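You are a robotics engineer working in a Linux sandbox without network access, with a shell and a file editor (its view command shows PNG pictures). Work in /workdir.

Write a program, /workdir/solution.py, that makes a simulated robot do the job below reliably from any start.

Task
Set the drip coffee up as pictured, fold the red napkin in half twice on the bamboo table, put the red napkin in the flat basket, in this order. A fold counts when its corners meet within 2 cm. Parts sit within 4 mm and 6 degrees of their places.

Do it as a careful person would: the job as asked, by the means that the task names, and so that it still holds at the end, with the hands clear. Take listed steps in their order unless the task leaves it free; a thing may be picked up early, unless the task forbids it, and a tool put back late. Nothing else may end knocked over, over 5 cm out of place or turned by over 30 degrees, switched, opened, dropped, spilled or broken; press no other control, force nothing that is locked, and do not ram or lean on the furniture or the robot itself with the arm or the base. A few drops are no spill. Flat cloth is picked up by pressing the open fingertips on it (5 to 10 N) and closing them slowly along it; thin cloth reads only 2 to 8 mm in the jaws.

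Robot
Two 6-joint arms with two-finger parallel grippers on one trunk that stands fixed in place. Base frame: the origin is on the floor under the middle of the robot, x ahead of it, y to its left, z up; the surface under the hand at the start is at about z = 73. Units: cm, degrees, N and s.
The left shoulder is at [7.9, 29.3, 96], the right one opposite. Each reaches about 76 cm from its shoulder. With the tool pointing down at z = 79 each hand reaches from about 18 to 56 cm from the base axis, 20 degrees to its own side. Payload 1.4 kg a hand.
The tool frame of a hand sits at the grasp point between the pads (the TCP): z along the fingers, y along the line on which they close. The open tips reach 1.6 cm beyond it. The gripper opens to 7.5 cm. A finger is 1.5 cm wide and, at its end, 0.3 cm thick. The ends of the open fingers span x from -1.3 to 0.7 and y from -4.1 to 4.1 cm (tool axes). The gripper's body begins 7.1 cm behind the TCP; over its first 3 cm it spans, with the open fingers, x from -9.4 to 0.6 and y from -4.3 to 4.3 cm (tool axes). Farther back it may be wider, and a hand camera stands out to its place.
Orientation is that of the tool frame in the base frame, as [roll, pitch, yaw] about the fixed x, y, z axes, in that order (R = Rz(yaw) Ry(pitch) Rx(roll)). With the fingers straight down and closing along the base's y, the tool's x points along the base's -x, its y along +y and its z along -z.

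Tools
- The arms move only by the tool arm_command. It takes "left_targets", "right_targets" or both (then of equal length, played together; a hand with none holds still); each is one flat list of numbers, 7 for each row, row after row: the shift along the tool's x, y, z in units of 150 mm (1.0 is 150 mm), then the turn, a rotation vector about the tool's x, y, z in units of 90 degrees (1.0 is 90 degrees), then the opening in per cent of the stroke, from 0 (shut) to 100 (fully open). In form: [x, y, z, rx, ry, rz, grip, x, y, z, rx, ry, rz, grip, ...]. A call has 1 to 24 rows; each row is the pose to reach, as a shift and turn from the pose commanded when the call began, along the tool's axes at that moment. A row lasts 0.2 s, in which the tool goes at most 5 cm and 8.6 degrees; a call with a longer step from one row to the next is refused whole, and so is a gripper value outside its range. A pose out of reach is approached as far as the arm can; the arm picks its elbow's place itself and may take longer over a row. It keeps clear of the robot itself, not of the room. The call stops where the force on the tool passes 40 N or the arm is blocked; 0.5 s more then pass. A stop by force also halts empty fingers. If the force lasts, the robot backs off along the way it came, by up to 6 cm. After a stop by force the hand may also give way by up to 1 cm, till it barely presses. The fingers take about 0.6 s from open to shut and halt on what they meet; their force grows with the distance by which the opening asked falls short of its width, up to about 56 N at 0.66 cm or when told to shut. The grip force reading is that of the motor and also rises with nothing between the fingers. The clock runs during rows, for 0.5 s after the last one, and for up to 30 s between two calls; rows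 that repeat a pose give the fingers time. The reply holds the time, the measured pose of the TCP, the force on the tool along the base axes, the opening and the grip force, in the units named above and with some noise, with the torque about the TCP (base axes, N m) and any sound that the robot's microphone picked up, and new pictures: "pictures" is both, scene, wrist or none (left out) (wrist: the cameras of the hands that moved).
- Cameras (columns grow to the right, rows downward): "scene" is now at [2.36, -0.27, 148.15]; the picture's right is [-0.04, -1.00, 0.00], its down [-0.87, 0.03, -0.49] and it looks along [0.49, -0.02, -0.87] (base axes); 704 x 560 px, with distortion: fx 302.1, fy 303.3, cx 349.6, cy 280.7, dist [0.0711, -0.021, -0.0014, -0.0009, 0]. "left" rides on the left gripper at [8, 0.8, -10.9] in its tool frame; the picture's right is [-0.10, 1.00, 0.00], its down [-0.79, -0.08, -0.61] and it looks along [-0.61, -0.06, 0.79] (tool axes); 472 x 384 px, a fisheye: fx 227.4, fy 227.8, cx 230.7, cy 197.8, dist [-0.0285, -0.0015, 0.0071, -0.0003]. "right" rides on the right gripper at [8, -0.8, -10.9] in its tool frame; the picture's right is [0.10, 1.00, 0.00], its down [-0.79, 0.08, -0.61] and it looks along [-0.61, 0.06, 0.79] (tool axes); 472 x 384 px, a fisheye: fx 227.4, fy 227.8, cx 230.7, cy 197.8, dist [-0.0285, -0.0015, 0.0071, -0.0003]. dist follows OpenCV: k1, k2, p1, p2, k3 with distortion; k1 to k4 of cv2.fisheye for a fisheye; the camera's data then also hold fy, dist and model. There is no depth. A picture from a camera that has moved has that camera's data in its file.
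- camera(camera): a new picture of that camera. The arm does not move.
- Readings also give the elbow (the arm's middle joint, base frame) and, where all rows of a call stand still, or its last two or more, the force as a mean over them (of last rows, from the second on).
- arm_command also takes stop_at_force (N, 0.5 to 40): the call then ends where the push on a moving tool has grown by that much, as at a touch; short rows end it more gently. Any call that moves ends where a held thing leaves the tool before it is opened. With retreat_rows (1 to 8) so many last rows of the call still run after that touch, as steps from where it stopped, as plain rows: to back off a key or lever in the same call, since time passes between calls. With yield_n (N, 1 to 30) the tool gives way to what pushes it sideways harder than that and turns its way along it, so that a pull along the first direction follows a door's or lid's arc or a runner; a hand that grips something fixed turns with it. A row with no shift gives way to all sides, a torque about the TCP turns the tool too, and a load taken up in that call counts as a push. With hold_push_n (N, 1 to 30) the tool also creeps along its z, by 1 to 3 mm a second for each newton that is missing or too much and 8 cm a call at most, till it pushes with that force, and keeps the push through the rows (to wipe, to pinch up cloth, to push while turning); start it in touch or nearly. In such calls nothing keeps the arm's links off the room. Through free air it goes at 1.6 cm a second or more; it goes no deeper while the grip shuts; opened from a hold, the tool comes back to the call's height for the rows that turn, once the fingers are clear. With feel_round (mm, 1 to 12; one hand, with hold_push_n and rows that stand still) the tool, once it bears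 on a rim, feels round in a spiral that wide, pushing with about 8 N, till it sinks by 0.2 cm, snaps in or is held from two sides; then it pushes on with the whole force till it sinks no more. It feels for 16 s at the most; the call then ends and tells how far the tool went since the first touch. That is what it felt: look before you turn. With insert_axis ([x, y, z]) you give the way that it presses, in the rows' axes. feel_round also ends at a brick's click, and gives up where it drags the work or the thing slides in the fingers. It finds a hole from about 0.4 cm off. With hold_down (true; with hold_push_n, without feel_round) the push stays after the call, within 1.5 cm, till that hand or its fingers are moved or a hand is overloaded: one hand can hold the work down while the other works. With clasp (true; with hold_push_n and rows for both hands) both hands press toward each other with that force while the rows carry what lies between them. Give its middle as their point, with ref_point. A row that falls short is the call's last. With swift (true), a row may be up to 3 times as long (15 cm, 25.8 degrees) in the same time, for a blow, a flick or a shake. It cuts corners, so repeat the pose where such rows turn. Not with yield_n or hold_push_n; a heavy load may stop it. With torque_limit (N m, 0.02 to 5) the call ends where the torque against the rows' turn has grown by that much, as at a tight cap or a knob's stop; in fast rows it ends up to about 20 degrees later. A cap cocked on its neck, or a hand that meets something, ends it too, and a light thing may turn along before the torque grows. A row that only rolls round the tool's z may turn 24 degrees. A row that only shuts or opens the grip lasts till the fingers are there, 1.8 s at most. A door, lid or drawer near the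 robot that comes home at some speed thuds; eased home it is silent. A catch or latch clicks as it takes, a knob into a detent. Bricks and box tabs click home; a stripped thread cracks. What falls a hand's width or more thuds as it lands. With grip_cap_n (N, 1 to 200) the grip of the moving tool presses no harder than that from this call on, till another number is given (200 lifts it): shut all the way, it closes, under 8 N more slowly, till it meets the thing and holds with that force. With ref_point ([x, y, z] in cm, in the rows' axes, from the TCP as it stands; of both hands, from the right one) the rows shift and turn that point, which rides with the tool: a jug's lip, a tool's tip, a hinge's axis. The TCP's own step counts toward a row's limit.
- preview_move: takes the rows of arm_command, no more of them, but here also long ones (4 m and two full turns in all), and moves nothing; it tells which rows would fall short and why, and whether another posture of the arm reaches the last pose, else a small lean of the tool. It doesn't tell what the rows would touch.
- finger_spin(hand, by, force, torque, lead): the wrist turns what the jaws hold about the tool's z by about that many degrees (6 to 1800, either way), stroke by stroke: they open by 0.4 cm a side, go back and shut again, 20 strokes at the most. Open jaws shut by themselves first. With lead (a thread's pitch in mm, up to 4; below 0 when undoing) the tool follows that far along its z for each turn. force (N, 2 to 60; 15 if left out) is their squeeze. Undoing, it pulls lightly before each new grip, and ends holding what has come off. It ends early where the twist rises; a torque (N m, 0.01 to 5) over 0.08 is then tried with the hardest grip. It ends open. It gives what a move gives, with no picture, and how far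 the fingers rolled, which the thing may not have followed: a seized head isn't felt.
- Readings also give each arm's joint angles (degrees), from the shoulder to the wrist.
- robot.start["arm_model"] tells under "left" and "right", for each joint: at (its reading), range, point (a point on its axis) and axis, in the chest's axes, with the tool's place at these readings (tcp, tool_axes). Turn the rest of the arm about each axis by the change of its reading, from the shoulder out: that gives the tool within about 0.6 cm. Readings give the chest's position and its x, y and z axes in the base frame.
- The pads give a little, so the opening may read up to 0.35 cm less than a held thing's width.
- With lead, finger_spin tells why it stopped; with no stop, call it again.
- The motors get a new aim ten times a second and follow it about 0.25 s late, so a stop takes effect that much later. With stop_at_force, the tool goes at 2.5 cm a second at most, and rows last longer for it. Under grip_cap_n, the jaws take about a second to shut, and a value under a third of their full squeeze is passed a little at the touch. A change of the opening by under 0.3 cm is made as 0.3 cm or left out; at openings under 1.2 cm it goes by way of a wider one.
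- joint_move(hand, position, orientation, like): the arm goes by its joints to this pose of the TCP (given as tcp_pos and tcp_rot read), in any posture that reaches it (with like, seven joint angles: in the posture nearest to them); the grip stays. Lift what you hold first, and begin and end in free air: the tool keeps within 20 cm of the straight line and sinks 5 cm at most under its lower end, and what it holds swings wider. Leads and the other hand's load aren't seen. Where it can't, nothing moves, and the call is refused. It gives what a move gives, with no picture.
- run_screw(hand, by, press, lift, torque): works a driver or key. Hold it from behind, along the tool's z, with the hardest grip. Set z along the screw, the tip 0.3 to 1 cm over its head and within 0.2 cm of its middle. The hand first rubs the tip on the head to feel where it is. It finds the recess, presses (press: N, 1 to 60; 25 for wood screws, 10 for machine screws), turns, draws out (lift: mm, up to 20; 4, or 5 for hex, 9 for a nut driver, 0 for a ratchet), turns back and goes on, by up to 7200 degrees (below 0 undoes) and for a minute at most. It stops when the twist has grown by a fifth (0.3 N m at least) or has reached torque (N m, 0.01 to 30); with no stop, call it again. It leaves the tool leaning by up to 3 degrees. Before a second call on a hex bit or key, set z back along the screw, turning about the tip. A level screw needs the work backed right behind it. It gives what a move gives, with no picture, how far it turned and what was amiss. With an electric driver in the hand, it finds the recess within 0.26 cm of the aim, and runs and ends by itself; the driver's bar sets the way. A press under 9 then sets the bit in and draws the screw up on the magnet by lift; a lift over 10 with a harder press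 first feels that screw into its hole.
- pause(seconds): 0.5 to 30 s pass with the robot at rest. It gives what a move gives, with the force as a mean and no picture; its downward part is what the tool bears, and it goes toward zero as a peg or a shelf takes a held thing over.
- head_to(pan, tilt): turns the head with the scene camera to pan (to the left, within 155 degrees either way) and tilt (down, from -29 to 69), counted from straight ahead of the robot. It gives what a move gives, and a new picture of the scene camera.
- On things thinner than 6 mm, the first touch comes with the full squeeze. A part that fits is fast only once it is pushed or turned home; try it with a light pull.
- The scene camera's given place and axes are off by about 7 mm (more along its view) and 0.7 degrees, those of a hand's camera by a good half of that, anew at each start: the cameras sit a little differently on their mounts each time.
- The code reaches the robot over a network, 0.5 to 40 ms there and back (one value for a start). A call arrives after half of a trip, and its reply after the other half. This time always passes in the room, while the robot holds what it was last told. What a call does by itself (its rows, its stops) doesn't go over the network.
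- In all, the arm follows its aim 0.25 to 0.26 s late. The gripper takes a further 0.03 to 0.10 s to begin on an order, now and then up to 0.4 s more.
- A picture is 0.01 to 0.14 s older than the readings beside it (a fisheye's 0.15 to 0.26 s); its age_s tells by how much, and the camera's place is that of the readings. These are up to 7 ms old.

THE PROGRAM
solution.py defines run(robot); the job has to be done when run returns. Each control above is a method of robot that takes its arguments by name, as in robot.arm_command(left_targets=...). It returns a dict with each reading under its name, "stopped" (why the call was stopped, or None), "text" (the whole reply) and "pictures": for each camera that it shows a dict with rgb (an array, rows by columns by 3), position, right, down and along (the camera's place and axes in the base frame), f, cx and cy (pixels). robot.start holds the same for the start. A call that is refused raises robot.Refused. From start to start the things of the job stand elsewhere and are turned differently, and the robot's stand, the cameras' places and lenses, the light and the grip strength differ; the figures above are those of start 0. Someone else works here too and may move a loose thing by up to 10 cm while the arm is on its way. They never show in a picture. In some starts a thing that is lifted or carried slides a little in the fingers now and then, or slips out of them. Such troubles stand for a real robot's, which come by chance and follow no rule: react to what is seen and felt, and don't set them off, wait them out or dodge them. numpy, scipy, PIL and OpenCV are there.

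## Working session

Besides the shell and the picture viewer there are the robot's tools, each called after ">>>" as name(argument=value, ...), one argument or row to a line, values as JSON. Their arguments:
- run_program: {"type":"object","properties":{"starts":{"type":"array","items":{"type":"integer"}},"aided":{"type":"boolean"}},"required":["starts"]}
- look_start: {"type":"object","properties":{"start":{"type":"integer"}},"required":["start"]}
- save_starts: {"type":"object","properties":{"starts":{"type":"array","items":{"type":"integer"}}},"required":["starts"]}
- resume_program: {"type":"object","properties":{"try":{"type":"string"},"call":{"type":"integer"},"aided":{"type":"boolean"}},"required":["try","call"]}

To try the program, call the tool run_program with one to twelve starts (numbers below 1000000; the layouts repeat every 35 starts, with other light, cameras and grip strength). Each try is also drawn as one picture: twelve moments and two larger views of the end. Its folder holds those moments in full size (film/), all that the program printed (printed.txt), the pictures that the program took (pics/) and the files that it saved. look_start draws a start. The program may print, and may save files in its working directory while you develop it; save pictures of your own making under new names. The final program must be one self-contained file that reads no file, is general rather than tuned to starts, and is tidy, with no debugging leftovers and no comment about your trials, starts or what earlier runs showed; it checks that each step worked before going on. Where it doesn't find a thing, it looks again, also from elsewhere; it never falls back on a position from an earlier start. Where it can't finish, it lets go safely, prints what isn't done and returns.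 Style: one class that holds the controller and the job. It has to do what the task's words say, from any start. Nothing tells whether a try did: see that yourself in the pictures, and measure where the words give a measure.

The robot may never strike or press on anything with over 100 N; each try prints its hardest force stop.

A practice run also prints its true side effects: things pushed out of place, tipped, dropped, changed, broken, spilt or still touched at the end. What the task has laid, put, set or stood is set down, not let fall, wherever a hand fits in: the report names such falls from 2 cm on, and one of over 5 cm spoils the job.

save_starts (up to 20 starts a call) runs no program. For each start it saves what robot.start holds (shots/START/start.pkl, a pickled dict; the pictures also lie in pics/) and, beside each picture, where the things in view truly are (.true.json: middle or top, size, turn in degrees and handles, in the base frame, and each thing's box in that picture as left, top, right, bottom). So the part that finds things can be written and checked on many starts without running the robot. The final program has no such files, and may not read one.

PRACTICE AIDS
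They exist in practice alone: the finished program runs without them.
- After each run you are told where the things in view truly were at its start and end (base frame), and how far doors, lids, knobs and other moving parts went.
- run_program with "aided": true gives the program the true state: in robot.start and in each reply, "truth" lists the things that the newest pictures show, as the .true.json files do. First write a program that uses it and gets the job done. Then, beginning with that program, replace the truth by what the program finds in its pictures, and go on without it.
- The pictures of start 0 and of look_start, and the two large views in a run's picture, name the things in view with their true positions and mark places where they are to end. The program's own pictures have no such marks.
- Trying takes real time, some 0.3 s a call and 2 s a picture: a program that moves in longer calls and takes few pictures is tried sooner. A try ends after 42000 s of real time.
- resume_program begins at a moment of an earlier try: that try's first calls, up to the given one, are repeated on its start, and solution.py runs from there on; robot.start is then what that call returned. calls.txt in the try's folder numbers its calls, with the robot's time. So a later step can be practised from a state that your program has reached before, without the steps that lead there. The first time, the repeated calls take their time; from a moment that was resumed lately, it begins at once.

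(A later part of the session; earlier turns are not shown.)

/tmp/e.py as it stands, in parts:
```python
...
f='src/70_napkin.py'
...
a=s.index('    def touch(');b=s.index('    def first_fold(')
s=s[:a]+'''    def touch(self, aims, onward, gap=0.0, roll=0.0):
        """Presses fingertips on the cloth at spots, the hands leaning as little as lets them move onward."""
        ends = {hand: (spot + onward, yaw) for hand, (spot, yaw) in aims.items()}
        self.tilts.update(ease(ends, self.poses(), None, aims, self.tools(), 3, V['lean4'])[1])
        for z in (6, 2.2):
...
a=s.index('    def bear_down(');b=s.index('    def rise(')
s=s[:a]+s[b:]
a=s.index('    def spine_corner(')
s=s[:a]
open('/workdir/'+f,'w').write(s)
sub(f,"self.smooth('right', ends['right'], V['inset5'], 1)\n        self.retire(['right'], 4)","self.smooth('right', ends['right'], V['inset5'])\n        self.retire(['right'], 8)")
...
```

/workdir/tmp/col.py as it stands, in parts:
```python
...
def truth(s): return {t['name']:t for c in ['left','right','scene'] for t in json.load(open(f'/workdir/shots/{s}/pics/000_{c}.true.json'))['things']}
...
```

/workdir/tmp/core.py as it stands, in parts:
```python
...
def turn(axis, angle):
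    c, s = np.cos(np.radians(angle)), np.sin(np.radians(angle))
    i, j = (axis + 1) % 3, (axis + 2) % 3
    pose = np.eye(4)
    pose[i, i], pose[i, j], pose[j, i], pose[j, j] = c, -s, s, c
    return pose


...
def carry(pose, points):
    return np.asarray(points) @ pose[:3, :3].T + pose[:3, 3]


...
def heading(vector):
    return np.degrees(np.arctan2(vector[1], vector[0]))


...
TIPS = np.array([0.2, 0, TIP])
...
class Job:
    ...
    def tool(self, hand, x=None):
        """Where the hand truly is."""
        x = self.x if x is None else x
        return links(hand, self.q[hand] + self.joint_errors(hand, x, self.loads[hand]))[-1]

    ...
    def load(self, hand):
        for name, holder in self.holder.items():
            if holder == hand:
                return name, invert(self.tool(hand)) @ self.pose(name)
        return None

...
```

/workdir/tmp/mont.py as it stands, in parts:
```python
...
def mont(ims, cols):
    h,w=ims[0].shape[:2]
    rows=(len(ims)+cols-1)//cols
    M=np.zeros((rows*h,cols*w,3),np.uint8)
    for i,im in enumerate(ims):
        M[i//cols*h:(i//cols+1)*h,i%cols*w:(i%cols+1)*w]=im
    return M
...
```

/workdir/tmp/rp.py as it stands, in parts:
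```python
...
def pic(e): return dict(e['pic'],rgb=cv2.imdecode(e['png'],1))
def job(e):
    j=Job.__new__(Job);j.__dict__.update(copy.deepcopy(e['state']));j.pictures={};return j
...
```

View /workdir/tmp/a.png

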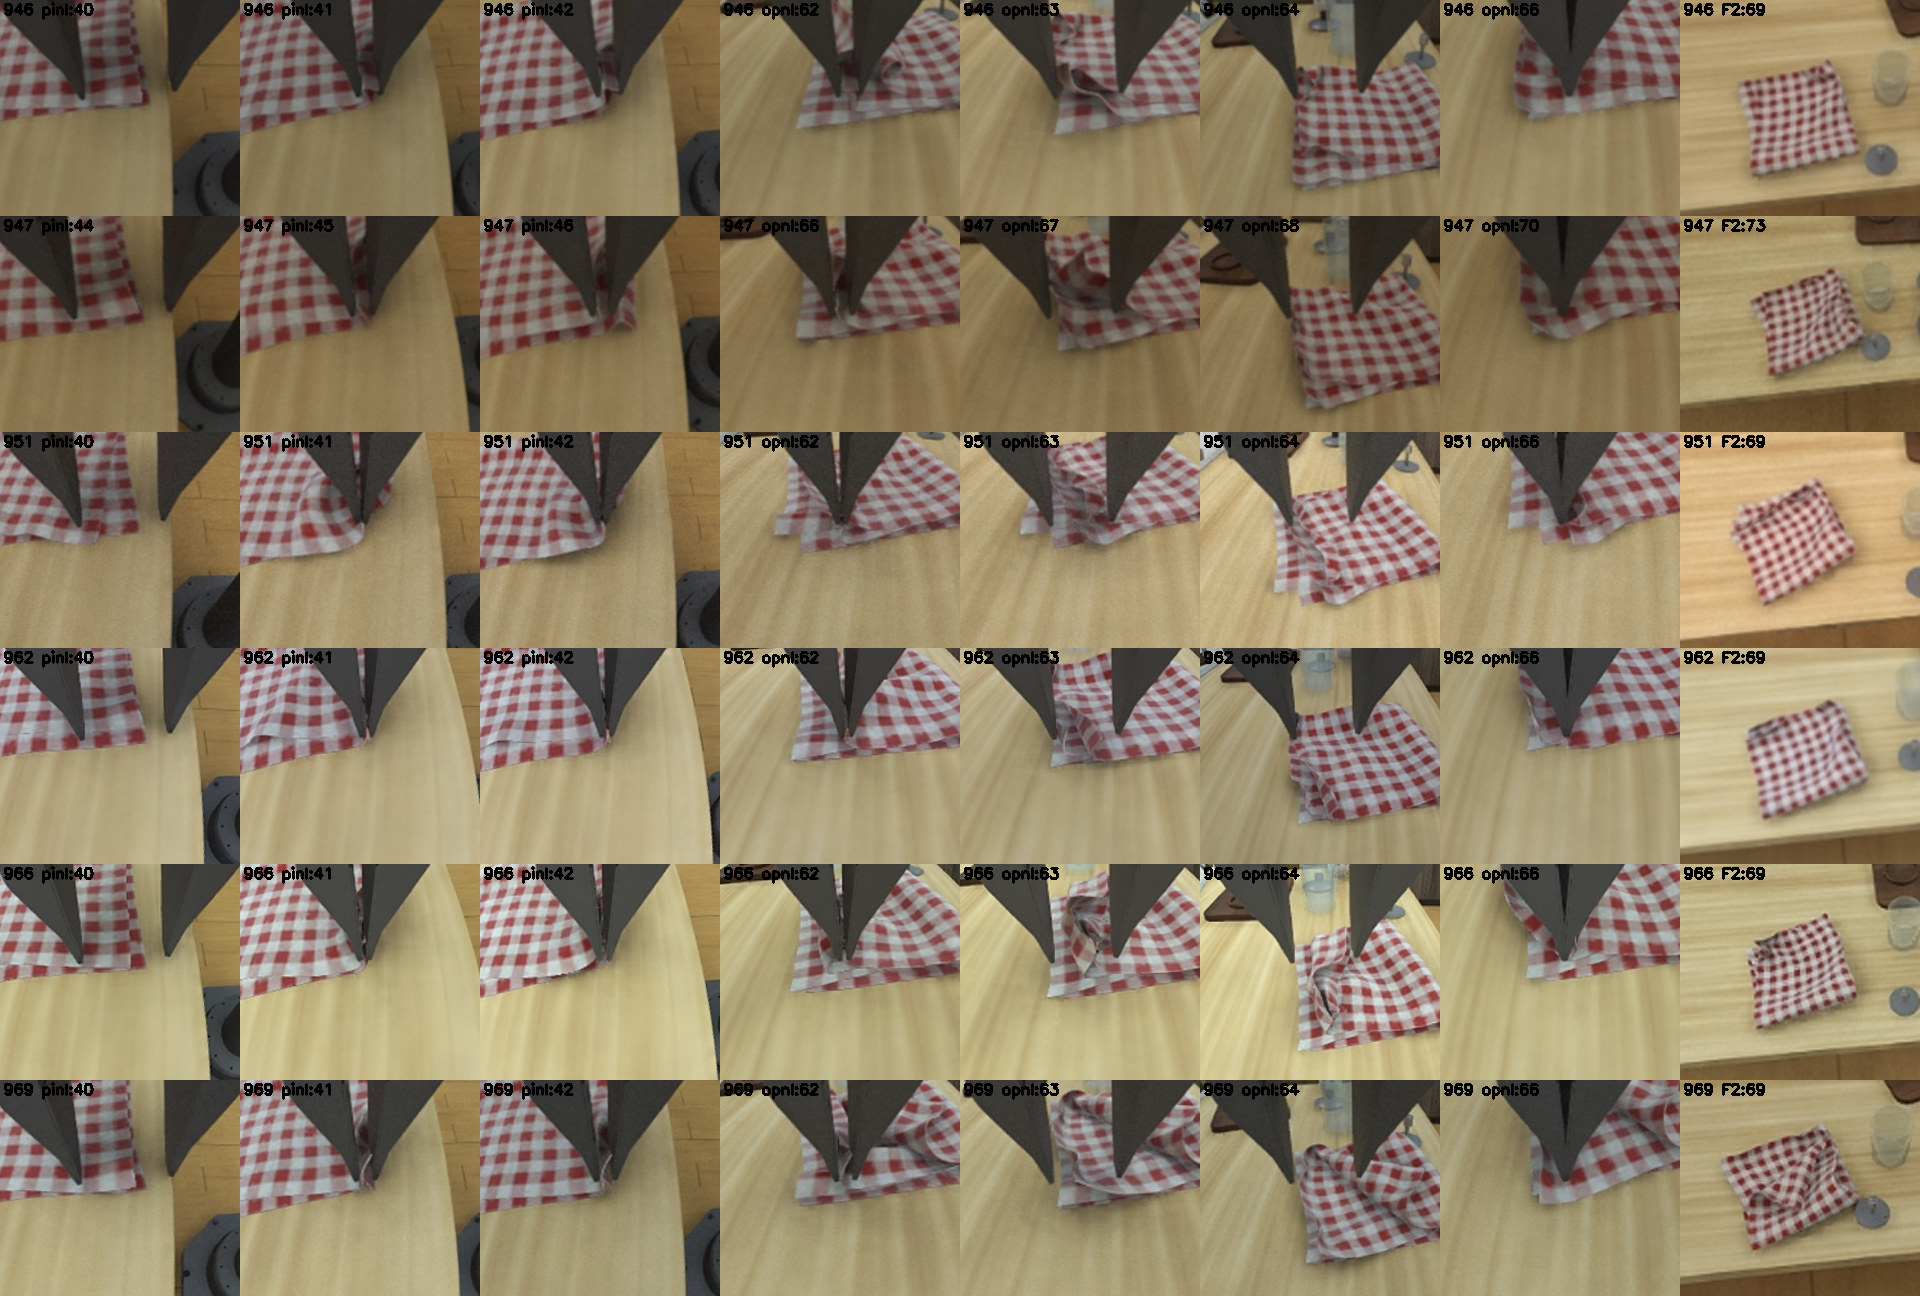

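```bash
cd /workdir/tmp; for r in 037 038 041 042 043 044; do echo "== $r"; python3 seq.py $r F2 2>&1| sed 's/{.*}//' | cut -c1-105 | awk '/^[0-9]/{k=$1;next}{print k,$0}' | sed 's/  */ /g'; done
```

```text
== 037
736 F2 #63 a 14 c0 0.8,-1.2, 0.0 | c1 0.1, 0.3, 0.1 | c2 1.1,-0.5, 0.0 MAX 1.7 xy 1.7
737 F2 #66 a 37 c0 1.6,-1.7, 0.0 | c1 -1.8,-1.4, 0.4 | c2 0.6,-0.4, 0.3 MAX 3.4 xy 3.4
740 F2 #66 a 21 c0 0.8,-1.8, 0.0 | c1 -0.2,-0.5, 0.1 | c2 -0.9, 0.5, 0.3 MAX 2.8 xy 2.8
741 F2 #63 a 10 c0 1.6,-3.3, 0.1 | c1 0.1,-1.1, 0.3 | c2 0.9,-0.7, 0.1 MAX 3.7 xy 3.7
742 F2 #63 a 22 c0 0.3,-2.1, 0.0 | c1 0.0, 0.5, 0.1 | c2 -0.0, 1.3, 0.8 MAX 3.5 xy 3.4
744 F2 #66 a 7 c0 1.1, 0.1, 0.0 | c1 0.6,-0.4, 0.9 | c2 0.8,-2.8, 0.3 MAX 2.9 xy 2.9
747 F2 #66 a 10 c0 1.0,-0.5, 0.0 | c1 0.5, 0.2, 0.8 | c2 1.3,-2.1, 0.1 MAX 2.6 xy 2.5
751 F2 #66 a 20 c0 0.8,-1.8, 0.1 | c1 -0.3,-0.1, 0.1 | c2 -0.5, 0.4, 0.0 MAX 2.6 xy 2.6
752 F2 #66 a 5 c0 0.2,-1.4, 0.1 | c1 1.4,-1.6, 0.0 | c2 0.0, 0.2, 0.0 MAX 2.3 xy 2.3
756 F2 #63 a 13 c0 0.4,-2.3, 0.1 | c1 1.8,-1.8, 0.0 | c2 1.1, 0.0, 0.8 MAX 2.6 xy 2.6
758 F2 #63 a 7 c0 1.6,-1.1, 0.1 | c1 -0.1, 0.1, 0.6 | c2 -0.1,-1.1, 1.1 MAX 2.1 xy 2.1
== 038
770 F2 #171 a 10 0-3 0.4,-1.0, 0.1 | 1-2 0.5, 0.1, 0.1
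770 F2 #207 a 21 c0 0.6,-0.0, 0.1 | c1 1.6, 1.3, 0.2 | c2 1.0, 0.3, 0.3 MAX 2.1 xy 2.1
772 F2 #146 a 8 c0 2.1,-0.5, 0.0 | c1 3.0,-0.7, 0.0 | c2 2.8,-1.5, 0.3 MAX 3.2 xy 3.2
773 F2 #134 a 10 0-3 0.6,-0.8, 0.2 | 1-2 0.3,-0.2,-0.1
773 F2 #167 a 14 c0 0.5,-0.0, 0.1 | c1 1.4, 1.3, 0.1 | c2 0.8,-0.2, 0.5 MAX 1.9 xy 1.9
776 F2 #142 a 15 c0 0.8,-0.2, 0.0 | c1 0.7,-0.5, 0.1 | c2 -0.1,-0.5, 0.2 MAX 1.0 xy 0.9
777 F2 #172 a 27 c0 -0.2,-0.4, 0.1 | c1 1.0, 0.5, 0.0 | c2 1.8,-1.3, 0.0 MAX 2.2 xy 2.2
778 F2 #225 a 7 c0 0.2,-0.2, 0.0 | c1 1.8,-1.3, 1.3 | c2 -0.6, 1.1, 0.0 MAX 3.6 xy 3.3
779 F2 #151 a 5 c0 0.6, 0.2, 0.0 | c1 0.8, 0.4, 0.2 | c2 0.8,-0.6, 1.2 MAX 1.5 xy 1.0
783 F2 #141 a 18 c0 -0.1, 0.3, 0.1 | c1 2.4,-1.5, 0.0 | c2 -0.6, 0.1, 1.2 MAX 3.6 xy 3.4
786 F2 #140 a 11 c0 1.4,-0.3, 0.0 | c1 1.4, 0.8, 0.6 | c2 2.8,-2.5, 0.0 MAX 3.7 xy 3.7
792 F2 #187 a 20 c0 -0.2, 0.1, 0.1 | c1 1.6,-0.3, 0.2 | c2 -1.5, 1.5, 0.5 MAX 3.6 xy 3.6
796 F2 #161 a 17 c0 0.4, 0.6, 0.4 | c1 2.1, 0.4, 0.0 | c2 -0.5, 0.5, 0.7 MAX 2.7 xy 2.6
799 F2 #181 a 22 c0 -0.4,-3.3, 0.0 | c1 -0.2, 2.9, 0.7 | c2 0.8, 1.3, 0.7 MAX 6.2 xy 6.2
== 041
805 F2 #63 a 8 c0 0.1,-0.5, 0.0 | c1 1.4,-1.6, 0.8 | c2 -0.3, 0.9, 0.0 MAX 3.2 xy 3.0
805 F2 #74 a 10 c0 -0.4,-0.0, 0.0 | c1 0.1,-0.7, 0.6 | c2 -0.3, 0.7, 0.4 MAX 1.4 xy 1.4
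805 F2 #85 a 14 c0 -0.2,-0.0, 0.1 | c1 0.3, 0.7, 0.1 | c2 -1.4, 2.7, 0.0 MAX 3.0 xy 3.0
806 F2 #71 a 17 c0 0.1,-0.1, 0.0 | c1 -0.3, 0.5, 0.1 | c2 -1.3, 1.0, 0.1 MAX 1.7 xy 1.7
806 F2 #85 a 11 c0 0.0, 0.1, 0.0 | c1 -0.4, 0.3, 0.2 | c2 -2.0, 1.8, 0.0 MAX 2.7 xy 2.7
807 F2 #71 a 17 c0 0.1, 0.1, 0.1 | c1 1.4, 0.1, 0.3 | c2 0.7, 0.2, 1.0 MAX 1.4 xy 1.4
807 F2 #85 a 16 c0 0.1, 0.1, 0.1 | c1 1.0,-0.2, 0.3 | c2 -0.4, 0.3, 1.3 MAX 1.8 xy 1.5
808 F2 #65 a 10 c0 0.3,-0.4, 0.0 | c1 -0.7,-1.2, 1.8 | c2 -11.6,-3.2, 0.7 MAX 12.2 xy 12.2
808 F2 #76 a 14 c0 0.1,-0.1, 0.5 | c1 -1.4,-0.1, 1.7 | c2 -12.1,-2.4, 0.4 MAX 12.4 xy 12.4
808 F2 #87 a 17 c0 0.1,-0.0, 0.4 | c1 -1.7, 0.5, 1.6 | c2 -12.5,-2.7, 0.7 MAX 12.9 xy 12.9
811 F2 #65 a 23 c0 -0.1, 0.7, 0.0 | c1 -3.1, 1.4, 0.2 | c2 -9.1,-0.1, 0.7 MAX 9.1 xy 9.1
811 F2 #79 a 12 c0 0.1, 0.8, 0.0 | c1 -2.9, 2.1, 0.4 | c2 -9.1, 0.9, 1.1 MAX 9.2 xy 9.2
812 F2 #71 a 6 c0 -0.0, 0.8, 0.0 | c1 -0.2,-0.1, 0.4 | c2 0.4,-1.6, 0.2 MAX 2.4 xy 2.4
812 F2 #85 a 7 c0 -0.0, 0.7, 0.0 | c1 -0.1,-0.2, 0.2 | c2 -1.2,-0.5, 0.5 MAX 1.7 xy 1.6
814 F2 #71 a 11 c0 -0.4, 0.1, 0.4 | c1 0.1,-1.6, 0.7 | c2 -1.5, 0.9, 0.4 MAX 3.0 xy 3.0
814 F2 #82 a 8 c0 -0.6,-0.2, 1.3 | c1 -0.6,-0.6, 1.1 | c2 -1.2, 0.8, 0.9 MAX 1.7 xy 1.5
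821 F2 #65 a 5 c0 -0.6, 1.0, 0.0 | c1 -0.3,-2.1, 1.4 | c2 -2.3, 0.7, 0.0 MAX 3.7 xy 3.5
821 F2 #79 a -2 c0 -0.5, 1.3, 0.0 | c1 -0.7,-0.5, 1.9 | c2 -3.4, 1.5, 0.0 MAX 3.9 xy 3.8
821 F2 #90 a-10 c0 -0.2,-1.2, 0.2 | c1 -1.3,-1.3, 2.3 | c2 -1.1, 0.0, 0.5 MAX 3.0 xy 1.9
826 F2 #65 a 13 c0 0.4,-0.3, 0.0 | c1 -0.1, 0.8, 0.6 | c2 -3.2, 1.9, 0.2 MAX 4.2 xy 4.2
826 F2 #79 a 14 c0 0.5,-0.2, 0.0 | c1 -0.6, 1.2, 0.6 | c2 -3.4, 2.2, 0.2 MAX 4.5 xy 4.5
831 F2 #71 a 13 c0 0.8,-0.7, 0.0 | c1 -1.5, 0.5, 0.0 | c2 0.2, 1.3, 0.0 MAX 2.6 xy 2.6
831 F2 #82 a 9 c0 0.6,-0.5, 0.4 | c1 -1.4,-0.1,-0.4 | c2 0.0, 0.2, 0.0 MAX 2.2 xy 2.1
834 F2 #71 a 11 c0 0.3, 0.3, 0.0 | c1 4.1, 1.1, 0.2 | c2 1.7,-1.5, 0.5 MAX 4.2 xy 4.2
834 F2 #85 a -1 c0 0.2, 0.5, 0.0 | c1 3.2, 1.8, 0.3 | c2 1.7, 0.4, 0.3 MAX 3.6 xy 3.6
838 F2 #65 a 18 c0 -1.6, 2.2, 0.0 | c1 -2.3, 2.1, 0.8 | c2 -16.5,-3.4, 1.6 MAX 17.0 xy 16.9
838 F2 #79 a 12 c0 -1.6, 2.1, 0.0 | c1 -2.2, 2.1, 1.0 | c2 -14.6,-3.4, 0.6 MAX 15.0 xy 15.0
== 042
840 F2 #185 a 19 c0 0.4,-0.0, 0.0 | c1 -0.1,-0.6, 0.2 | c2 -1.6, 0.0, 0.3 MAX 2.0 xy 2.0
843 F2 #134 a 13 c0 -0.8, 1.3, 0.0 | c1 -0.8, 0.5, 0.2 | c2 -2.1, 0.9, 0.3 MAX 2.4 xy 2.3
846 F2 #154 a 9 0-3 -0.1,-1.7, 0.3 | 1-2 1.3, 0.1, 0.9
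846 F2 #185 a 3 c0 0.0,-1.2, 0.0 | c1 -2.0, 1.0, 0.0 | c2 -1.8, 1.1, 1.3 MAX 3.2 xy 3.0
849 F2 #149 a 15 c0 -1.1, 0.6, 0.1 | c1 0.1,-1.4, 0.4 | c2 -1.6, 0.4, 1.2 MAX 2.7 xy 2.6
852 F2 #150 a 12 c0 0.5,-0.2, 0.0 | c1 -2.2,-2.4, 0.5 | c2 -0.3,-2.9, 0.4 MAX 3.5 xy 3.5
853 F2 #145 a 15 c0 0.4, 0.2, 0.0 | c1 0.1,-0.5, 0.2 | c2 -0.4,-0.2, 0.3 MAX 0.9 xy 0.8
854 F2 #142 a 16 c0 -0.4, 0.4, 0.0 | c1 -0.9, 0.4, 0.3 | c2 -2.5, 1.0, 0.4 MAX 2.7 xy 2.7
858 F2 #148 a 18 c0 0.3, 0.1, 0.0 | c1 -1.1, 0.2, 1.1 | c2 -13.3,-9.0, 1.6 MAX 16.4 xy 16.3
861 F2 #138 a 18 c0 0.0,-0.2, 0.0 | c1 -0.7, 1.1, 0.2 | c2 -0.6,-0.1, 0.3 MAX 1.5 xy 1.5
864 F2 #224 a 7 c0 0.1, 0.1, 0.0 | c1 -1.2,-0.9, 0.5 | c2 -1.4,-1.3, 0.5 MAX 2.1 xy 2.1
869 F2 #165 a 8 c0 0.9, 0.4, 0.0 | c1 2.6,-0.2, 0.9 | c2 1.8,-1.7, 1.3 MAX 2.8 xy 2.6
874 F2 #147 a 9 c0 0.9, 0.1, 0.0 | c1 0.9, 0.2, 0.1 | c2 1.7,-1.5, 0.5 MAX 2.3 xy 2.2
== 043
875 F2 #63 a 20 c0 0.5, 0.4, 0.0 | c1 3.6,-4.6, 2.6 | c2 -0.7,-2.3, 0.2 MAX 6.5 xy 5.9
878 F2 #63 a 23 c0 0.2, 0.8, 0.0 | c1 1.9,-0.5, 0.3 | c2 -9.5,-6.9, 0.6 MAX 13.1 xy 13.1
879 F2 #63 a 16 c0 0.9, 0.1, 0.0 | c1 0.5,-1.6, 1.1 | c2 0.5,-3.4, 0.6 MAX 3.5 xy 3.5
885 F2 #63 a 13 c0 -0.3, 0.5, 0.0 | c1 3.3,-1.8, 0.7 | c2 2.5,-2.6, 0.6 MAX 4.3 xy 4.2
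888 F2 #61 a 27 c0 0.2, 0.7, 0.0 | c1 -0.4, 1.2, 0.7 | c2 -1.5, 1.6, 1.1 MAX 2.5 xy 2.2
889 F2 #63 a 7 c0 0.1, 1.3, 0.0 | c1 4.2,-1.4, 0.0 | c2 0.0, 0.0, 0.3 MAX 4.9 xy 4.9
890 F2 #63 a 13 c0 1.3,-0.5, 0.0 | c1 4.9,-1.5, 0.0 | c2 -0.1, 0.0, 0.1 MAX 5.2 xy 5.2
893 F2 #63 a 15 c0 0.1, 0.4, 0.0 | c1 0.1,-3.0, 0.3 | c2 -1.8,-1.6, 0.7 MAX 3.4 xy 3.4
897 F2 #63 a 38 c0 -5.9, 3.5, 0.0 | c1 -7.7,-5.1, 2.3 | c2 2.1,-3.4, 1.3 MAX 10.7 xy 10.6
900 F2 #63 a 10 c0 -0.1, 1.3, 0.0 | c1 0.6, 0.1, 1.1 | c2 -0.0,-0.7, 0.9 MAX 2.2 xy 2.0
903 F2 #63 a 13 c0 -0.2, 2.5, 0.0 | c1 -2.2, 1.2, 2.3 | c2 -3.1,-0.0, 0.9 MAX 3.9 xy 3.8
== 044
911 F2 #71 a 8 c0 0.5, 0.2, 0.0 | c1 0.4, 0.5, 1.7 | c2 0.7,-1.9, 1.1 MAX 2.6 xy 2.5
912 F2 #77 a 18 c0 0.3, 0.2, 0.4 | c1 -0.0, 0.9, 1.1 | c2 -0.8, 0.6, 0.5 MAX 1.5 xy 1.1
915 F2 #69 a 14 c0 0.3, 0.1, 0.1 | c1 3.4,-0.9, 0.8 | c2 3.3, 0.2, 0.8 MAX 3.6 xy 3.5
917 F2 #76 a 25 c0 0.7, 0.5, 0.0 | c1 4.8,-1.1, 1.3 | c2 4.1, 0.3, 0.9 MAX 5.1 xy 4.9
919 F2 #75 a 22 c0 -0.0,-0.3, 0.1 | c1 3.7, 0.1, 0.2 | c2 3.2, 1.3, 1.0 MAX 3.8 xy 3.8
922 F2 #70 a 22 c0 1.1, 0.6, 0.0 | c1 4.9,-0.5, 0.5 | c2 3.1,-0.5, 0.6 MAX 4.9 xy 4.9
926 F2 #69 a157 0-3 2.1,-2.8, 1.4 | 1-2 -0.2,-0.1,-0.5
927 F2 #69 a 10 c0 0.5, 1.1, 0.0 | c1 4.3, 0.4, 0.8 | c2 3.2,-0.4, 0.5 MAX 4.4 xy 4.4
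```

```bash
cd /workdir/tmp; cat f17.py; for s in 946 947 969 950 957 961 952 962 966 951; do echo "== $s"; awk '/second_fold>pinch>travel l/{f=1} f&&/@ level l|@ pressed l|second_fold>pinch l|pinch>rise l/{print}' ../runs/045_start$s/out.txt | sed 's/second_fold>//; s/ w[0-9]* / /' | cut -c1-150 | tail -5; done
```

```text
# f17.py RUN: held corner relative to fingertips (u along strip, v outward) at the end of fold 1, and where it lands
from seq import *
for d in sorted(glob.glob('/workdir/runs/'+sys.argv[1]+'*')):
    L=load(d.split('/')[-1]);F=[e for e in L if 'first_fold' in e['where']];print(d[-3:],end=' ')
    for hand,k,k2 in(('left',0,3),('right',1,2)):
        E=[e for e in F if e['cam']==hand];i=max(n for n,e in enumerate(E) if e['where'].endswith('open_toward'))
        j=job(E[i-1]);C=np.array(j.truth['red napkin']['own_corners']);R=turn(2,heading(C[3]-C[2]))[:3,:3];T=carry(j.tool(hand),TIPS)
        f=lambda v:'%4.1f,%4.1f,%4.1f'%tuple(v)
        C2=np.array(job(E[-1]).truth['red napkin']['own_corners'])
        print(hand[0],'z%.1f ln%2.0f'%(T[2]-73,np.degrees(np.arccos(-j.tool(hand)[2,2]))),'held',f((C[k]-T)@R),'low',f((C[k2]-T)@R)[:9],'end',f((C2[k]-T*[1,1,0]-[0,0,73])@R),end=' | ')
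    print()
== 946
@ level l -0.47 F9>0.7
@ level l 0.36 F8>-0.0
@ pressed l obs 40 miss [0.1  0.09] z 0.13 roll 2.4 [0. 6. 0.]
#54 t131 pinch l 17 [33.68 10.68 74.77] lag [0. 0. 0.] F [-1.0, -1.2, 8.0] gap 0.93 58.0 
#55 t132 pinch>rise l 6 [33.34 11.2  76.29] lag [-0.31  0.51 -1.46] F [0.4, 0.1, 0.2] gap 0.93 57.9 
== 947
@ level l -0.74 F10>1.2
@ level l -0.36 F9>0.0
@ pressed l obs 44 miss [ 0.   -0.17] z 0.03 roll 0.9 [0. 6. 0.]
#73 t164 pinch l 17 [36.1  19.24 74.63] lag [0. 0. 0.] F [-2.8, -1.0, 9.0] gap 0.79 46.0 
#74 t166 pinch>rise l 7 [35.55 19.74 76.26] lag [-0.56  0.46 -1.34] F [0.0, 0.2, -0.8] gap 0.75 44.7 
== 969
@ level l -0.97 F8>1.2
@ level l 0.42 F7>-0.0
@ pressed l obs 40 miss [-0.09  0.17] z 0.15 roll 1.4 [0. 6. 0.]
#60 t139 pinch l 17 [41.    8.4  74.74] lag [0. 0. 0.] F [-2.1, -0.7, 8.7] gap 0.74 42.7 
#61 t141 pinch>rise l 6 [40.6   9.07 75.51] lag [-0.38  0.66 -2.18] F [-0.3, -0.6, -0.5] gap 0.74 42.2 
== 950
@ level l -1.09 F6>1.2
@ level l 0.46 F9>-0.0
@ pressed l obs 40 miss [0.12 0.  ] z 0.10 roll 1.5 [0. 6. 0.]
#54 t131 pinch l 17 [40.85 10.96 74.71] lag [0. 0. 0.] F [-2.4, -0.3, 9.2] gap 0.21 53.5 
#55 t133 pinch>rise l 6 [40.4  11.65 75.65] lag [-0.46  0.66 -2.  ] F [-0.3, -0.3, -0.6] gap 0.21 54.1 
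== 957
@ level l -0.66 F10>0.4
@ level l 0.04 F8>-0.0
@ pressed l obs 40 miss [0.17 0.03] z 0.13 roll 1.5 [0. 6. 0.]
#58 t135 pinch l 17 [36.35 11.54 74.76] lag [0. 0. 0.] F [-1.3, -0.7, 7.2] gap 0.36 19.3 
#59 t137 pinch>rise l 6 [36.11 12.14 76.29] lag [-0.25  0.59 -1.45] F [1.2, -1.0, -0.7] gap 0.34 18.5 
== 961
#55 t130 pinch l 6 [42.    9.14 76.54] lag [ 0.08 -0.09  0.22] F [-0.3, 0.2, 0.2] gap 4.97 0.1 
@ level l -0.40 F6>0.0
@ pressed l obs 40 miss [ 0.11 -0.14] z -0.01 roll 2.1 [0. 6. 0.]
#58 t138 pinch l 17 [43.41  9.12 74.56] lag [0. 0. 0.] F [-3.5, 0.1, 9.2] gap 1.0 49.6 
#59 t139 pinch>rise l 6 [43.37  9.53 75.29] lag [-0.01  0.38 -2.25] F [0.3, 0.2, 0.4] gap 1.0 49.8 
== 952
@ level l -0.82 F9>0.4
@ level l 0.43 F9>-0.0
@ pressed l obs 46 miss [-0.13  0.13] z 0.05 roll 1.1 [10.62  2.17  0.  ]
#70 t166 pinch l 17 [27.84  6.24 74.66] lag [0. 0. 0.] F [-3.2, -0.3, 8.3] gap 0.27 60.1 
#71 t168 pinch>rise l 7 [27.86  6.59 76.16] lag [ 0.02  0.34 -1.49] F [0.0, -0.9, 0.2] gap 0.27 59.8 
== 962
@ level l 1.17 F8>-0.7
@ level l 0.13 F9>-0.0
@ pressed l obs 40 miss [-0.07  0.11] z -0.02 roll 1.2 [0. 6. 0.]
#57 t135 pinch l 17 [41.31  9.57 74.59] lag [0. 0. 0.] F [-0.9, -2.0, 7.6] gap 0.23 60.3 
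#58 t137 pinch>rise l 7 [41.05 10.22 75.5 ] lag [-0.28  0.65 -2.1 ] F [1.1, -0.1, -0.4] gap 0.23 60.4 
== 966
@ level l -0.73 F10>0.4
@ level l -0.59 F9>0.0
@ pressed l obs 40 miss [ 0.07 -0.18] z -0.09 roll 2.0 [0. 6. 0.]
#60 t140 pinch l 17 [37.07 12.24 74.57] lag [0. 0. 0.] F [-2.2, -0.4, 10.2] gap 0.23 26.6 
#61 t142 pinch>rise l 6 [36.57 12.87 75.92] lag [-0.48  0.63 -1.67] F [0.4, 0.6, 0.2] gap 0.23 27.1 
== 951
@ level l 0.57 F9>-0.7
@ level l 0.01 F9>-0.0
@ pressed l obs 40 miss [0.09 0.11] z 0.35 roll 1.6 [0. 6. 0.]
#59 t138 pinch l 17 [31.57  8.43 74.98] lag [0. 0. 0.] F [-1.6, -0.4, 9.4] gap 0.16 22.6 
#60 t140 pinch>rise l 6 [31.33  9.15 76.51] lag [-0.23  0.71 -1.42] F [0.2, 0.1, -0.1] gap 0.16 22.4 
```

```bash
cd /workdir/tmp; cat > f19.py <<'EOF'
# f19.py RUN [starts]: c1/c2 relative to the left fingertips in fold 2: pressed, closed, before release; then final relative to release base
from seq import *
for d in sorted(glob.glob('/workdir/runs/'+sys.argv[1]+'*')):
    if sys.argv[2:] and d[-3:] not in sys.argv[2:]: continue
    L=load(d.split('/')[-1]);E=[e for e in L if 'second_fold' in e['where'] and e['cam']=='left']
    try:
        p=max(n for n,e in enumerate(E) if e['where'].endswith('pinch>pressed'));i=min(n for n,e in enumerate(E) if e['where'].endswith('open_toward'))
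    except ValueError: continue
    C=np.array(job(E[p]).truth['red napkin']['own_corners']);R=turn(2,heading(C[3]-C[2]))[:3,:3];f=lambda v:'%4.1f,%4.1f,%4.1f'%tuple(v)
    def rel(e,e2=None):
        j=job(e);T=carry(j.tool('left'),TIPS);C=np.array(job(e2 or e).truth['red napkin']['own_corners'])
        if e2: T[2]=73
        return f((C[1]-T)@R)+' '+f((C[2]-T)@R)
    print(d[-3:],'g%.2f'%job(E[p+1]).reading['left_finger_gap'],rel(E[p]),'|',rel(E[p+1]),'|',rel(E[i-1]),'|',rel(E[i-1],L[-1]))
EOF
python3 f19.py 045; python3 f19.py 044; python3 f19.py 042
```

```text
(no output)
```

```bash
cd /workdir/tmp; sed -i "s/endswith('pinch>pressed')/endswith('pressed')/" f19.py; python3 - <<'EOF'
from seq import *
L=load('045_start946');print([(e['i'],e['cam'][0],e['where'][-22:]) for e in L[30:]])
EOF
```

```text
[(30, 's', 'find_napkin>survey'), (31, 'l', 'nd_fold>flatten>travel'), (32, 'l', 'nd_fold>flatten>travel'), (33, 'l', 'd>flatten>smooth>touch'), (34, 'l', 'd>flatten>smooth>touch'), (35, 'l', 'nd_fold>flatten>smooth'), (36, 'l', 'cond_fold>flatten>rise'), (37, 'l', 'cond_fold>pinch>travel'), (38, 'l', 'second_fold>pinch'), (39, 'l', 'second_fold>pinch'), (40, 'l', '>pinch>pressed>pressed'), (41, 'l', 'second_fold>pinch'), (42, 'l', 'second_fold>pinch>rise'), (43, 'r', 'cond_fold>pinch>travel'), (44, 'r', 'second_fold>pinch'), (45, 'r', 'second_fold>pinch'), (46, 'r', '>pinch>pressed>pressed'), (47, 'r', 'second_fold>pinch'), (48, 'r', 'second_fold>pinch>rise'), (49, 'l', 'second_fold>lead'), (50, 'r', 'second_fold>lead'), (51, 'l', 'second_fold>lead'), (52, 'r', 'second_fold>lead'), (53, 'l', 'second_fold>lead'), (54, 'r', 'second_fold>lead'), (55, 'l', 'second_fold>lead'), (56, 'r', 'second_fold>lead'), (57, 'l', 'second_fold>lead'), (58, 'r', 'second_fold>lead'),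 (59, 'r', 'second_fold>lead'), (60, 'r', 'econd_fold>open_toward'), (61, 'r', 'econd_fold>retire>rise'), (62, 'l', 'second_fold>lead'), (63, 'l', 'econd_fold>open_toward'), (64, 'l', 'second_fold>rise'), (65, 'l', 'second_fold>pat>touch'), (66, 'l', 'second_fold>pat>touch'), (67, 'l', 'second_fold>pat>rise'), (68, 'l', 'econd_fold>retire>rise'), (69, 's', 'find_napkin>survey')]
```

```bash
cd /workdir/tmp; echo "gap | pressed c1 c2 | closed | before release | final"; python3 f19.py 045; python3 f19.py 044; python3 f19.py 042
```

```text
gap | pressed c1 c2 | closed | before release | final
946 g0.93 -0.3, 0.7, 0.1 -0.8, 0.8,-0.0 | -0.3, 0.4, 0.9  0.0, 0.6, 0.6 | -0.0, 0.4, 0.7 -5.1,-4.4,-1.0 |  4.3, 0.9, 1.1  4.0,-1.5, 0.6
947 g0.79 -1.9, 0.8, 0.4 -2.1, 1.3, 0.1 | -1.3, 0.5, 0.6 -1.1, 1.2,-0.0 | -1.1, 0.9, 0.4 -3.3,-2.3, 2.3 |  1.0, 2.7, 1.6  1.8, 0.6, 1.9
950 g0.21 -0.4, 1.6, 0.1 -1.3, 1.4,-0.0 | -0.5, 0.8, 2.7 -0.2, 1.4, 0.9 | -0.2, 1.6, 2.5 -0.1, 1.5, 0.6 |  3.8, 2.6, 0.5  2.5, 2.6, 1.4
951 g0.16 -0.2, 1.4,-0.1 -2.9, 0.8,-0.3 | -1.9, 0.7, 0.8 -2.1,-0.7, 1.2 | -1.1, 1.3, 0.2 -1.2,-0.1, 1.2 | -1.1, 2.2, 0.8 -0.6, 1.3, 1.1
952 g0.27 -1.0, 0.5, 0.3 -1.5, 0.7, 0.0 | -0.5, 0.3, 0.2 -0.5, 0.6, 0.6 | -0.3, 1.1, 0.1 -0.2, 1.5, 0.2 |  2.3, 2.0, 1.8  1.8, 2.1, 1.4
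957 g0.36 -1.2, 1.8, 0.2 -1.9, 1.7,-0.0 | -0.7, 1.1, 1.5 -0.5, 1.7, 0.1 | -0.7, 1.4, 1.5 -0.7, 1.6,-0.0 |  3.0, 2.2, 1.2  1.6, 2.3, 1.6
961 g1.00 -0.7, 0.9, 0.2 -1.3, 1.1, 0.1 | -0.9, 0.7, 1.0 -0.7, 1.1, 0.7 | -0.5, 0.8, 0.8  0.1, 0.9, 0.8 |  4.3, 0.8, 1.0  3.2, 1.0, 0.9
962 g0.23 -1.1, 0.3, 0.3 -1.2, 1.5, 0.1 | -0.0, 0.1, 0.5 -0.0, 1.4, 0.1 |  0.1, 0.1, 0.7  0.1, 1.1,-0.1 |  2.4, 0.6, 1.8  0.6, 1.6, 2.0
966 g0.23 -0.6, 1.1, 0.3 -1.7, 1.1, 0.2 | -0.4, 0.4, 1.1 -0.5,-0.1, 1.6 |  0.1, 0.0, 1.0  0.1,-0.3, 1.7 |  0.7,-0.8, 1.1  1.7,-1.0, 4.8
969 g0.74 -1.8, 1.0, 0.3 -2.5, 1.0,-0.1 | -1.9, 0.4, 2.4 -1.6, 0.9,-0.0 | -1.3, 0.8, 2.1 -10.2,-7.1, 0.9 |  1.2, 1.8, 1.2 -10.2,-7.1, 2.1
911 g0.68 -0.6, 0.3, 0.2 -1.3, 0.6,-0.0 | -0.2,-0.2, 0.2  0.0, 0.4, 0.7 |  0.1,-0.5, 0.3 -5.3,-5.6, 1.1 |  3.1, 0.7, 1.8  3.5,-1.8, 1.2
912 g0.88 -1.7, 0.9, 0.3 -2.0, 1.3, 0.1 | -1.4, 0.8, 0.4 -1.3, 1.5, 0.4 | -1.2,-0.0, 0.3 -0.7, 0.2, 1.0 |  1.7, 1.5, 1.2  0.9, 1.1, 0.6
915 g0.21 -1.3, 0.2, 0.2 -1.5, 1.0, 0.1 | -0.6,-1.1, 1.4 -0.4, 0.8, 0.8 | -0.5,-0.9, 1.7 -0.5, 0.8, 0.6 |  2.9, 0.1, 0.9  2.7, 1.2, 0.9
917 g0.26 -1.3, 0.2, 0.3 -1.6, 1.2, 0.0 | -0.6,-0.2, 0.5 -0.6, 1.0, 0.5 | -0.2, 0.0, 0.4 -0.1, 1.2, 0.1 |  1.2, 1.7, 1.4  0.2, 2.9, 1.0
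919 g0.41 -0.9,-0.6, 0.3 -1.4, 0.7, 0.1 | -0.8,-0.6, 2.8 -0.4, 0.4, 0.3 |  0.0, 0.8, 2.6  0.1, 1.0,-0.1 |  3.7, 2.3, 0.3  3.0, 3.4, 1.1
922 g0.21 -1.0, 1.1, 0.6 -1.6, 1.5, 0.2 | -1.0, 0.9, 2.4 -1.1, 0.5, 2.1 | -0.2, 1.8, 2.2 -0.3, 1.3, 2.0 |  0.9, 2.8, 0.6 -0.8, 2.4, 0.7
926 g0.72 -0.2, 1.2, 0.6 -0.9, 1.4, 0.1 | -0.2, 1.1, 1.1  0.3, 1.5, 0.6 |  0.1, 1.0, 0.8  0.6, 1.0, 0.3 | -24.3,30.6,25.5 -24.5,30.7,26.0
927 g0.21 -0.4, 0.5, 0.9 -0.5, 0.8, 0.7 | -0.2, 0.5, 2.7  0.3,-0.2, 1.3 |  0.3, 1.3, 2.4  0.4, 0.3, 1.1 |  4.8, 1.4, 0.9  3.7, 0.6, 0.6
840 g0.20  0.7, 1.5, 0.7 -0.5, 2.7, 0.1 |  0.3,-0.2, 1.9  0.3, 1.5, 1.4 |  0.5,-0.1, 2.1  0.4, 1.5, 1.3 | -2.4,-60.6, 2.1 -2.2,-61.2, 1.3
843 g0.22 -0.2, 2.0, 1.6 -0.7, 2.9, 0.0 |  0.0, 1.5, 2.9  0.1, 1.5, 1.6 |  0.2, 1.8, 2.9  0.2, 1.7, 1.6 |  8.1,-61.8, 2.6  8.9,-62.1, 3.5
846 g0.22 -0.2, 1.7, 1.0 -1.6, 1.9, 0.2 | -0.2, 1.5, 1.6 -1.9, 0.4,-0.1 |  0.1, 2.4, 0.9 -1.7, 2.0,-0.6 | -2.8,-65.7, 0.5 -3.2,-66.7, 0.9
849 g0.24 -0.4, 0.3, 1.3 -1.0, 2.1, 0.0 | -0.8,-0.6, 2.6 -0.3, 1.7,-0.0 |  0.2, 0.8, 2.6  0.2, 2.6,-0.3 |  0.8,-63.7, 1.3  1.1,-63.5, 2.1
852 g0.17  1.4, 2.7, 0.1 -1.2, 2.6,-0.0 |  0.1, 2.4, 0.4 -0.3, 1.5, 1.1 |  2.0, 1.1,-0.4 -0.2, 1.9, 1.1 | -11.7,-36.7, 0.2 -4.4,-37.2, 1.4
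853 g0.20 -0.4, 2.7, 1.2 -1.8, 3.6, 0.2 | -0.9, 2.3, 1.6 -0.9, 2.0, 1.9 | -0.7, 2.3, 1.5 -0.7, 2.0, 1.8 | -1.2,-58.0, 2.1 -1.5,-58.3, 2.2
854 g0.19 -0.4, 3.1, 0.5 -1.3, 4.0, 0.1 | -0.7, 1.8, 2.3 -1.3, 2.5, 0.8 | -0.1, 1.4, 2.6 -0.1, 3.0, 0.5 |  1.7,-61.0, 1.6  3.0,-61.0, 2.3
858 g0.18  0.3, 1.8, 0.4 -0.6, 2.8, 0.1 |  0.2, 1.1, 0.1 -0.0, 1.4, 1.1 |  0.3, 1.0, 0.0 -8.1,-8.5, 0.0 | -1.9,-59.7, 2.9 -8.0,-45.9, 2.1
861 g0.17  2.7, 2.7, 0.4 -0.5, 1.9, 0.2 |  0.4, 1.6, 1.7  0.3, 1.1, 1.6 |  0.2, 2.0, 1.5  0.1, 1.4, 1.4 |  0.9,-64.2, 0.8  0.9,-64.2, 1.7
864 g0.47  0.0, 0.6, 0.4 -0.9, 1.4,-0.3 | -0.1, 0.1, 1.2 -0.2, 0.0, 1.2 | -0.2, 0.8, 0.6 -0.2, 0.6, 0.6 |  7.3,-60.7, 2.7  6.6,-60.8, 3.8
869 g0.23  0.4, 2.9, 0.0 -1.3, 2.2,-0.1 | -1.3, 2.3, 0.9 -0.6, 1.2, 1.2 |  0.0, 2.8, 1.1 -0.4, 1.4, 1.1 | -4.7,-60.1, 0.5 -4.4,-61.6, 3.9
874 g0.18  0.6, 4.9, 0.0 -1.4, 4.1, 0.0 | -1.0, 3.4, 1.9 -0.7, 3.7, 0.1 | -0.4, 2.5, 1.7 -0.4, 2.4, 0.0 | -4.3,-55.2, 0.7 -4.9,-55.7, 1.5
```

```bash
cd /workdir/tmp; cat > f20.py <<'EOF'
# f20.py run_start...: fingertip zooms of the left hand: pressed, closed, lifted, in the arc (3), before release
from seq import *
ims=[]
for k in sys.argv[1:]:
    L=load(k.replace('_','_start'));E=[e for e in L if 'second_fold' in e['where'] and e['cam']=='left']
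    p=max(n for n,e in enumerate(E) if e['where'].endswith('pressed'))
    for n in (1,2,3,4):
        e=E[p+n];im=pic(e)['rgb'][...,::-1];im=cv2.resize(im[120:210,195:275][::-1,::-1],(240,270),interpolation=cv2.INTER_CUBIC)
        im=np.clip(im*1.35,0,255).astype('u1');cv2.putText(im,'%s:%d'%(k[4:],e['i']),(3,14),0,.5,(0,255,255),2);ims.append(im)
cv2.imwrite('/workdir/tmp/a.png',mont(ims,8))
EOF
python3 f20.py 045_946 045_947 045_961 045_969 044_911 044_912 045_950 045_962
```

```text
(no output)
```

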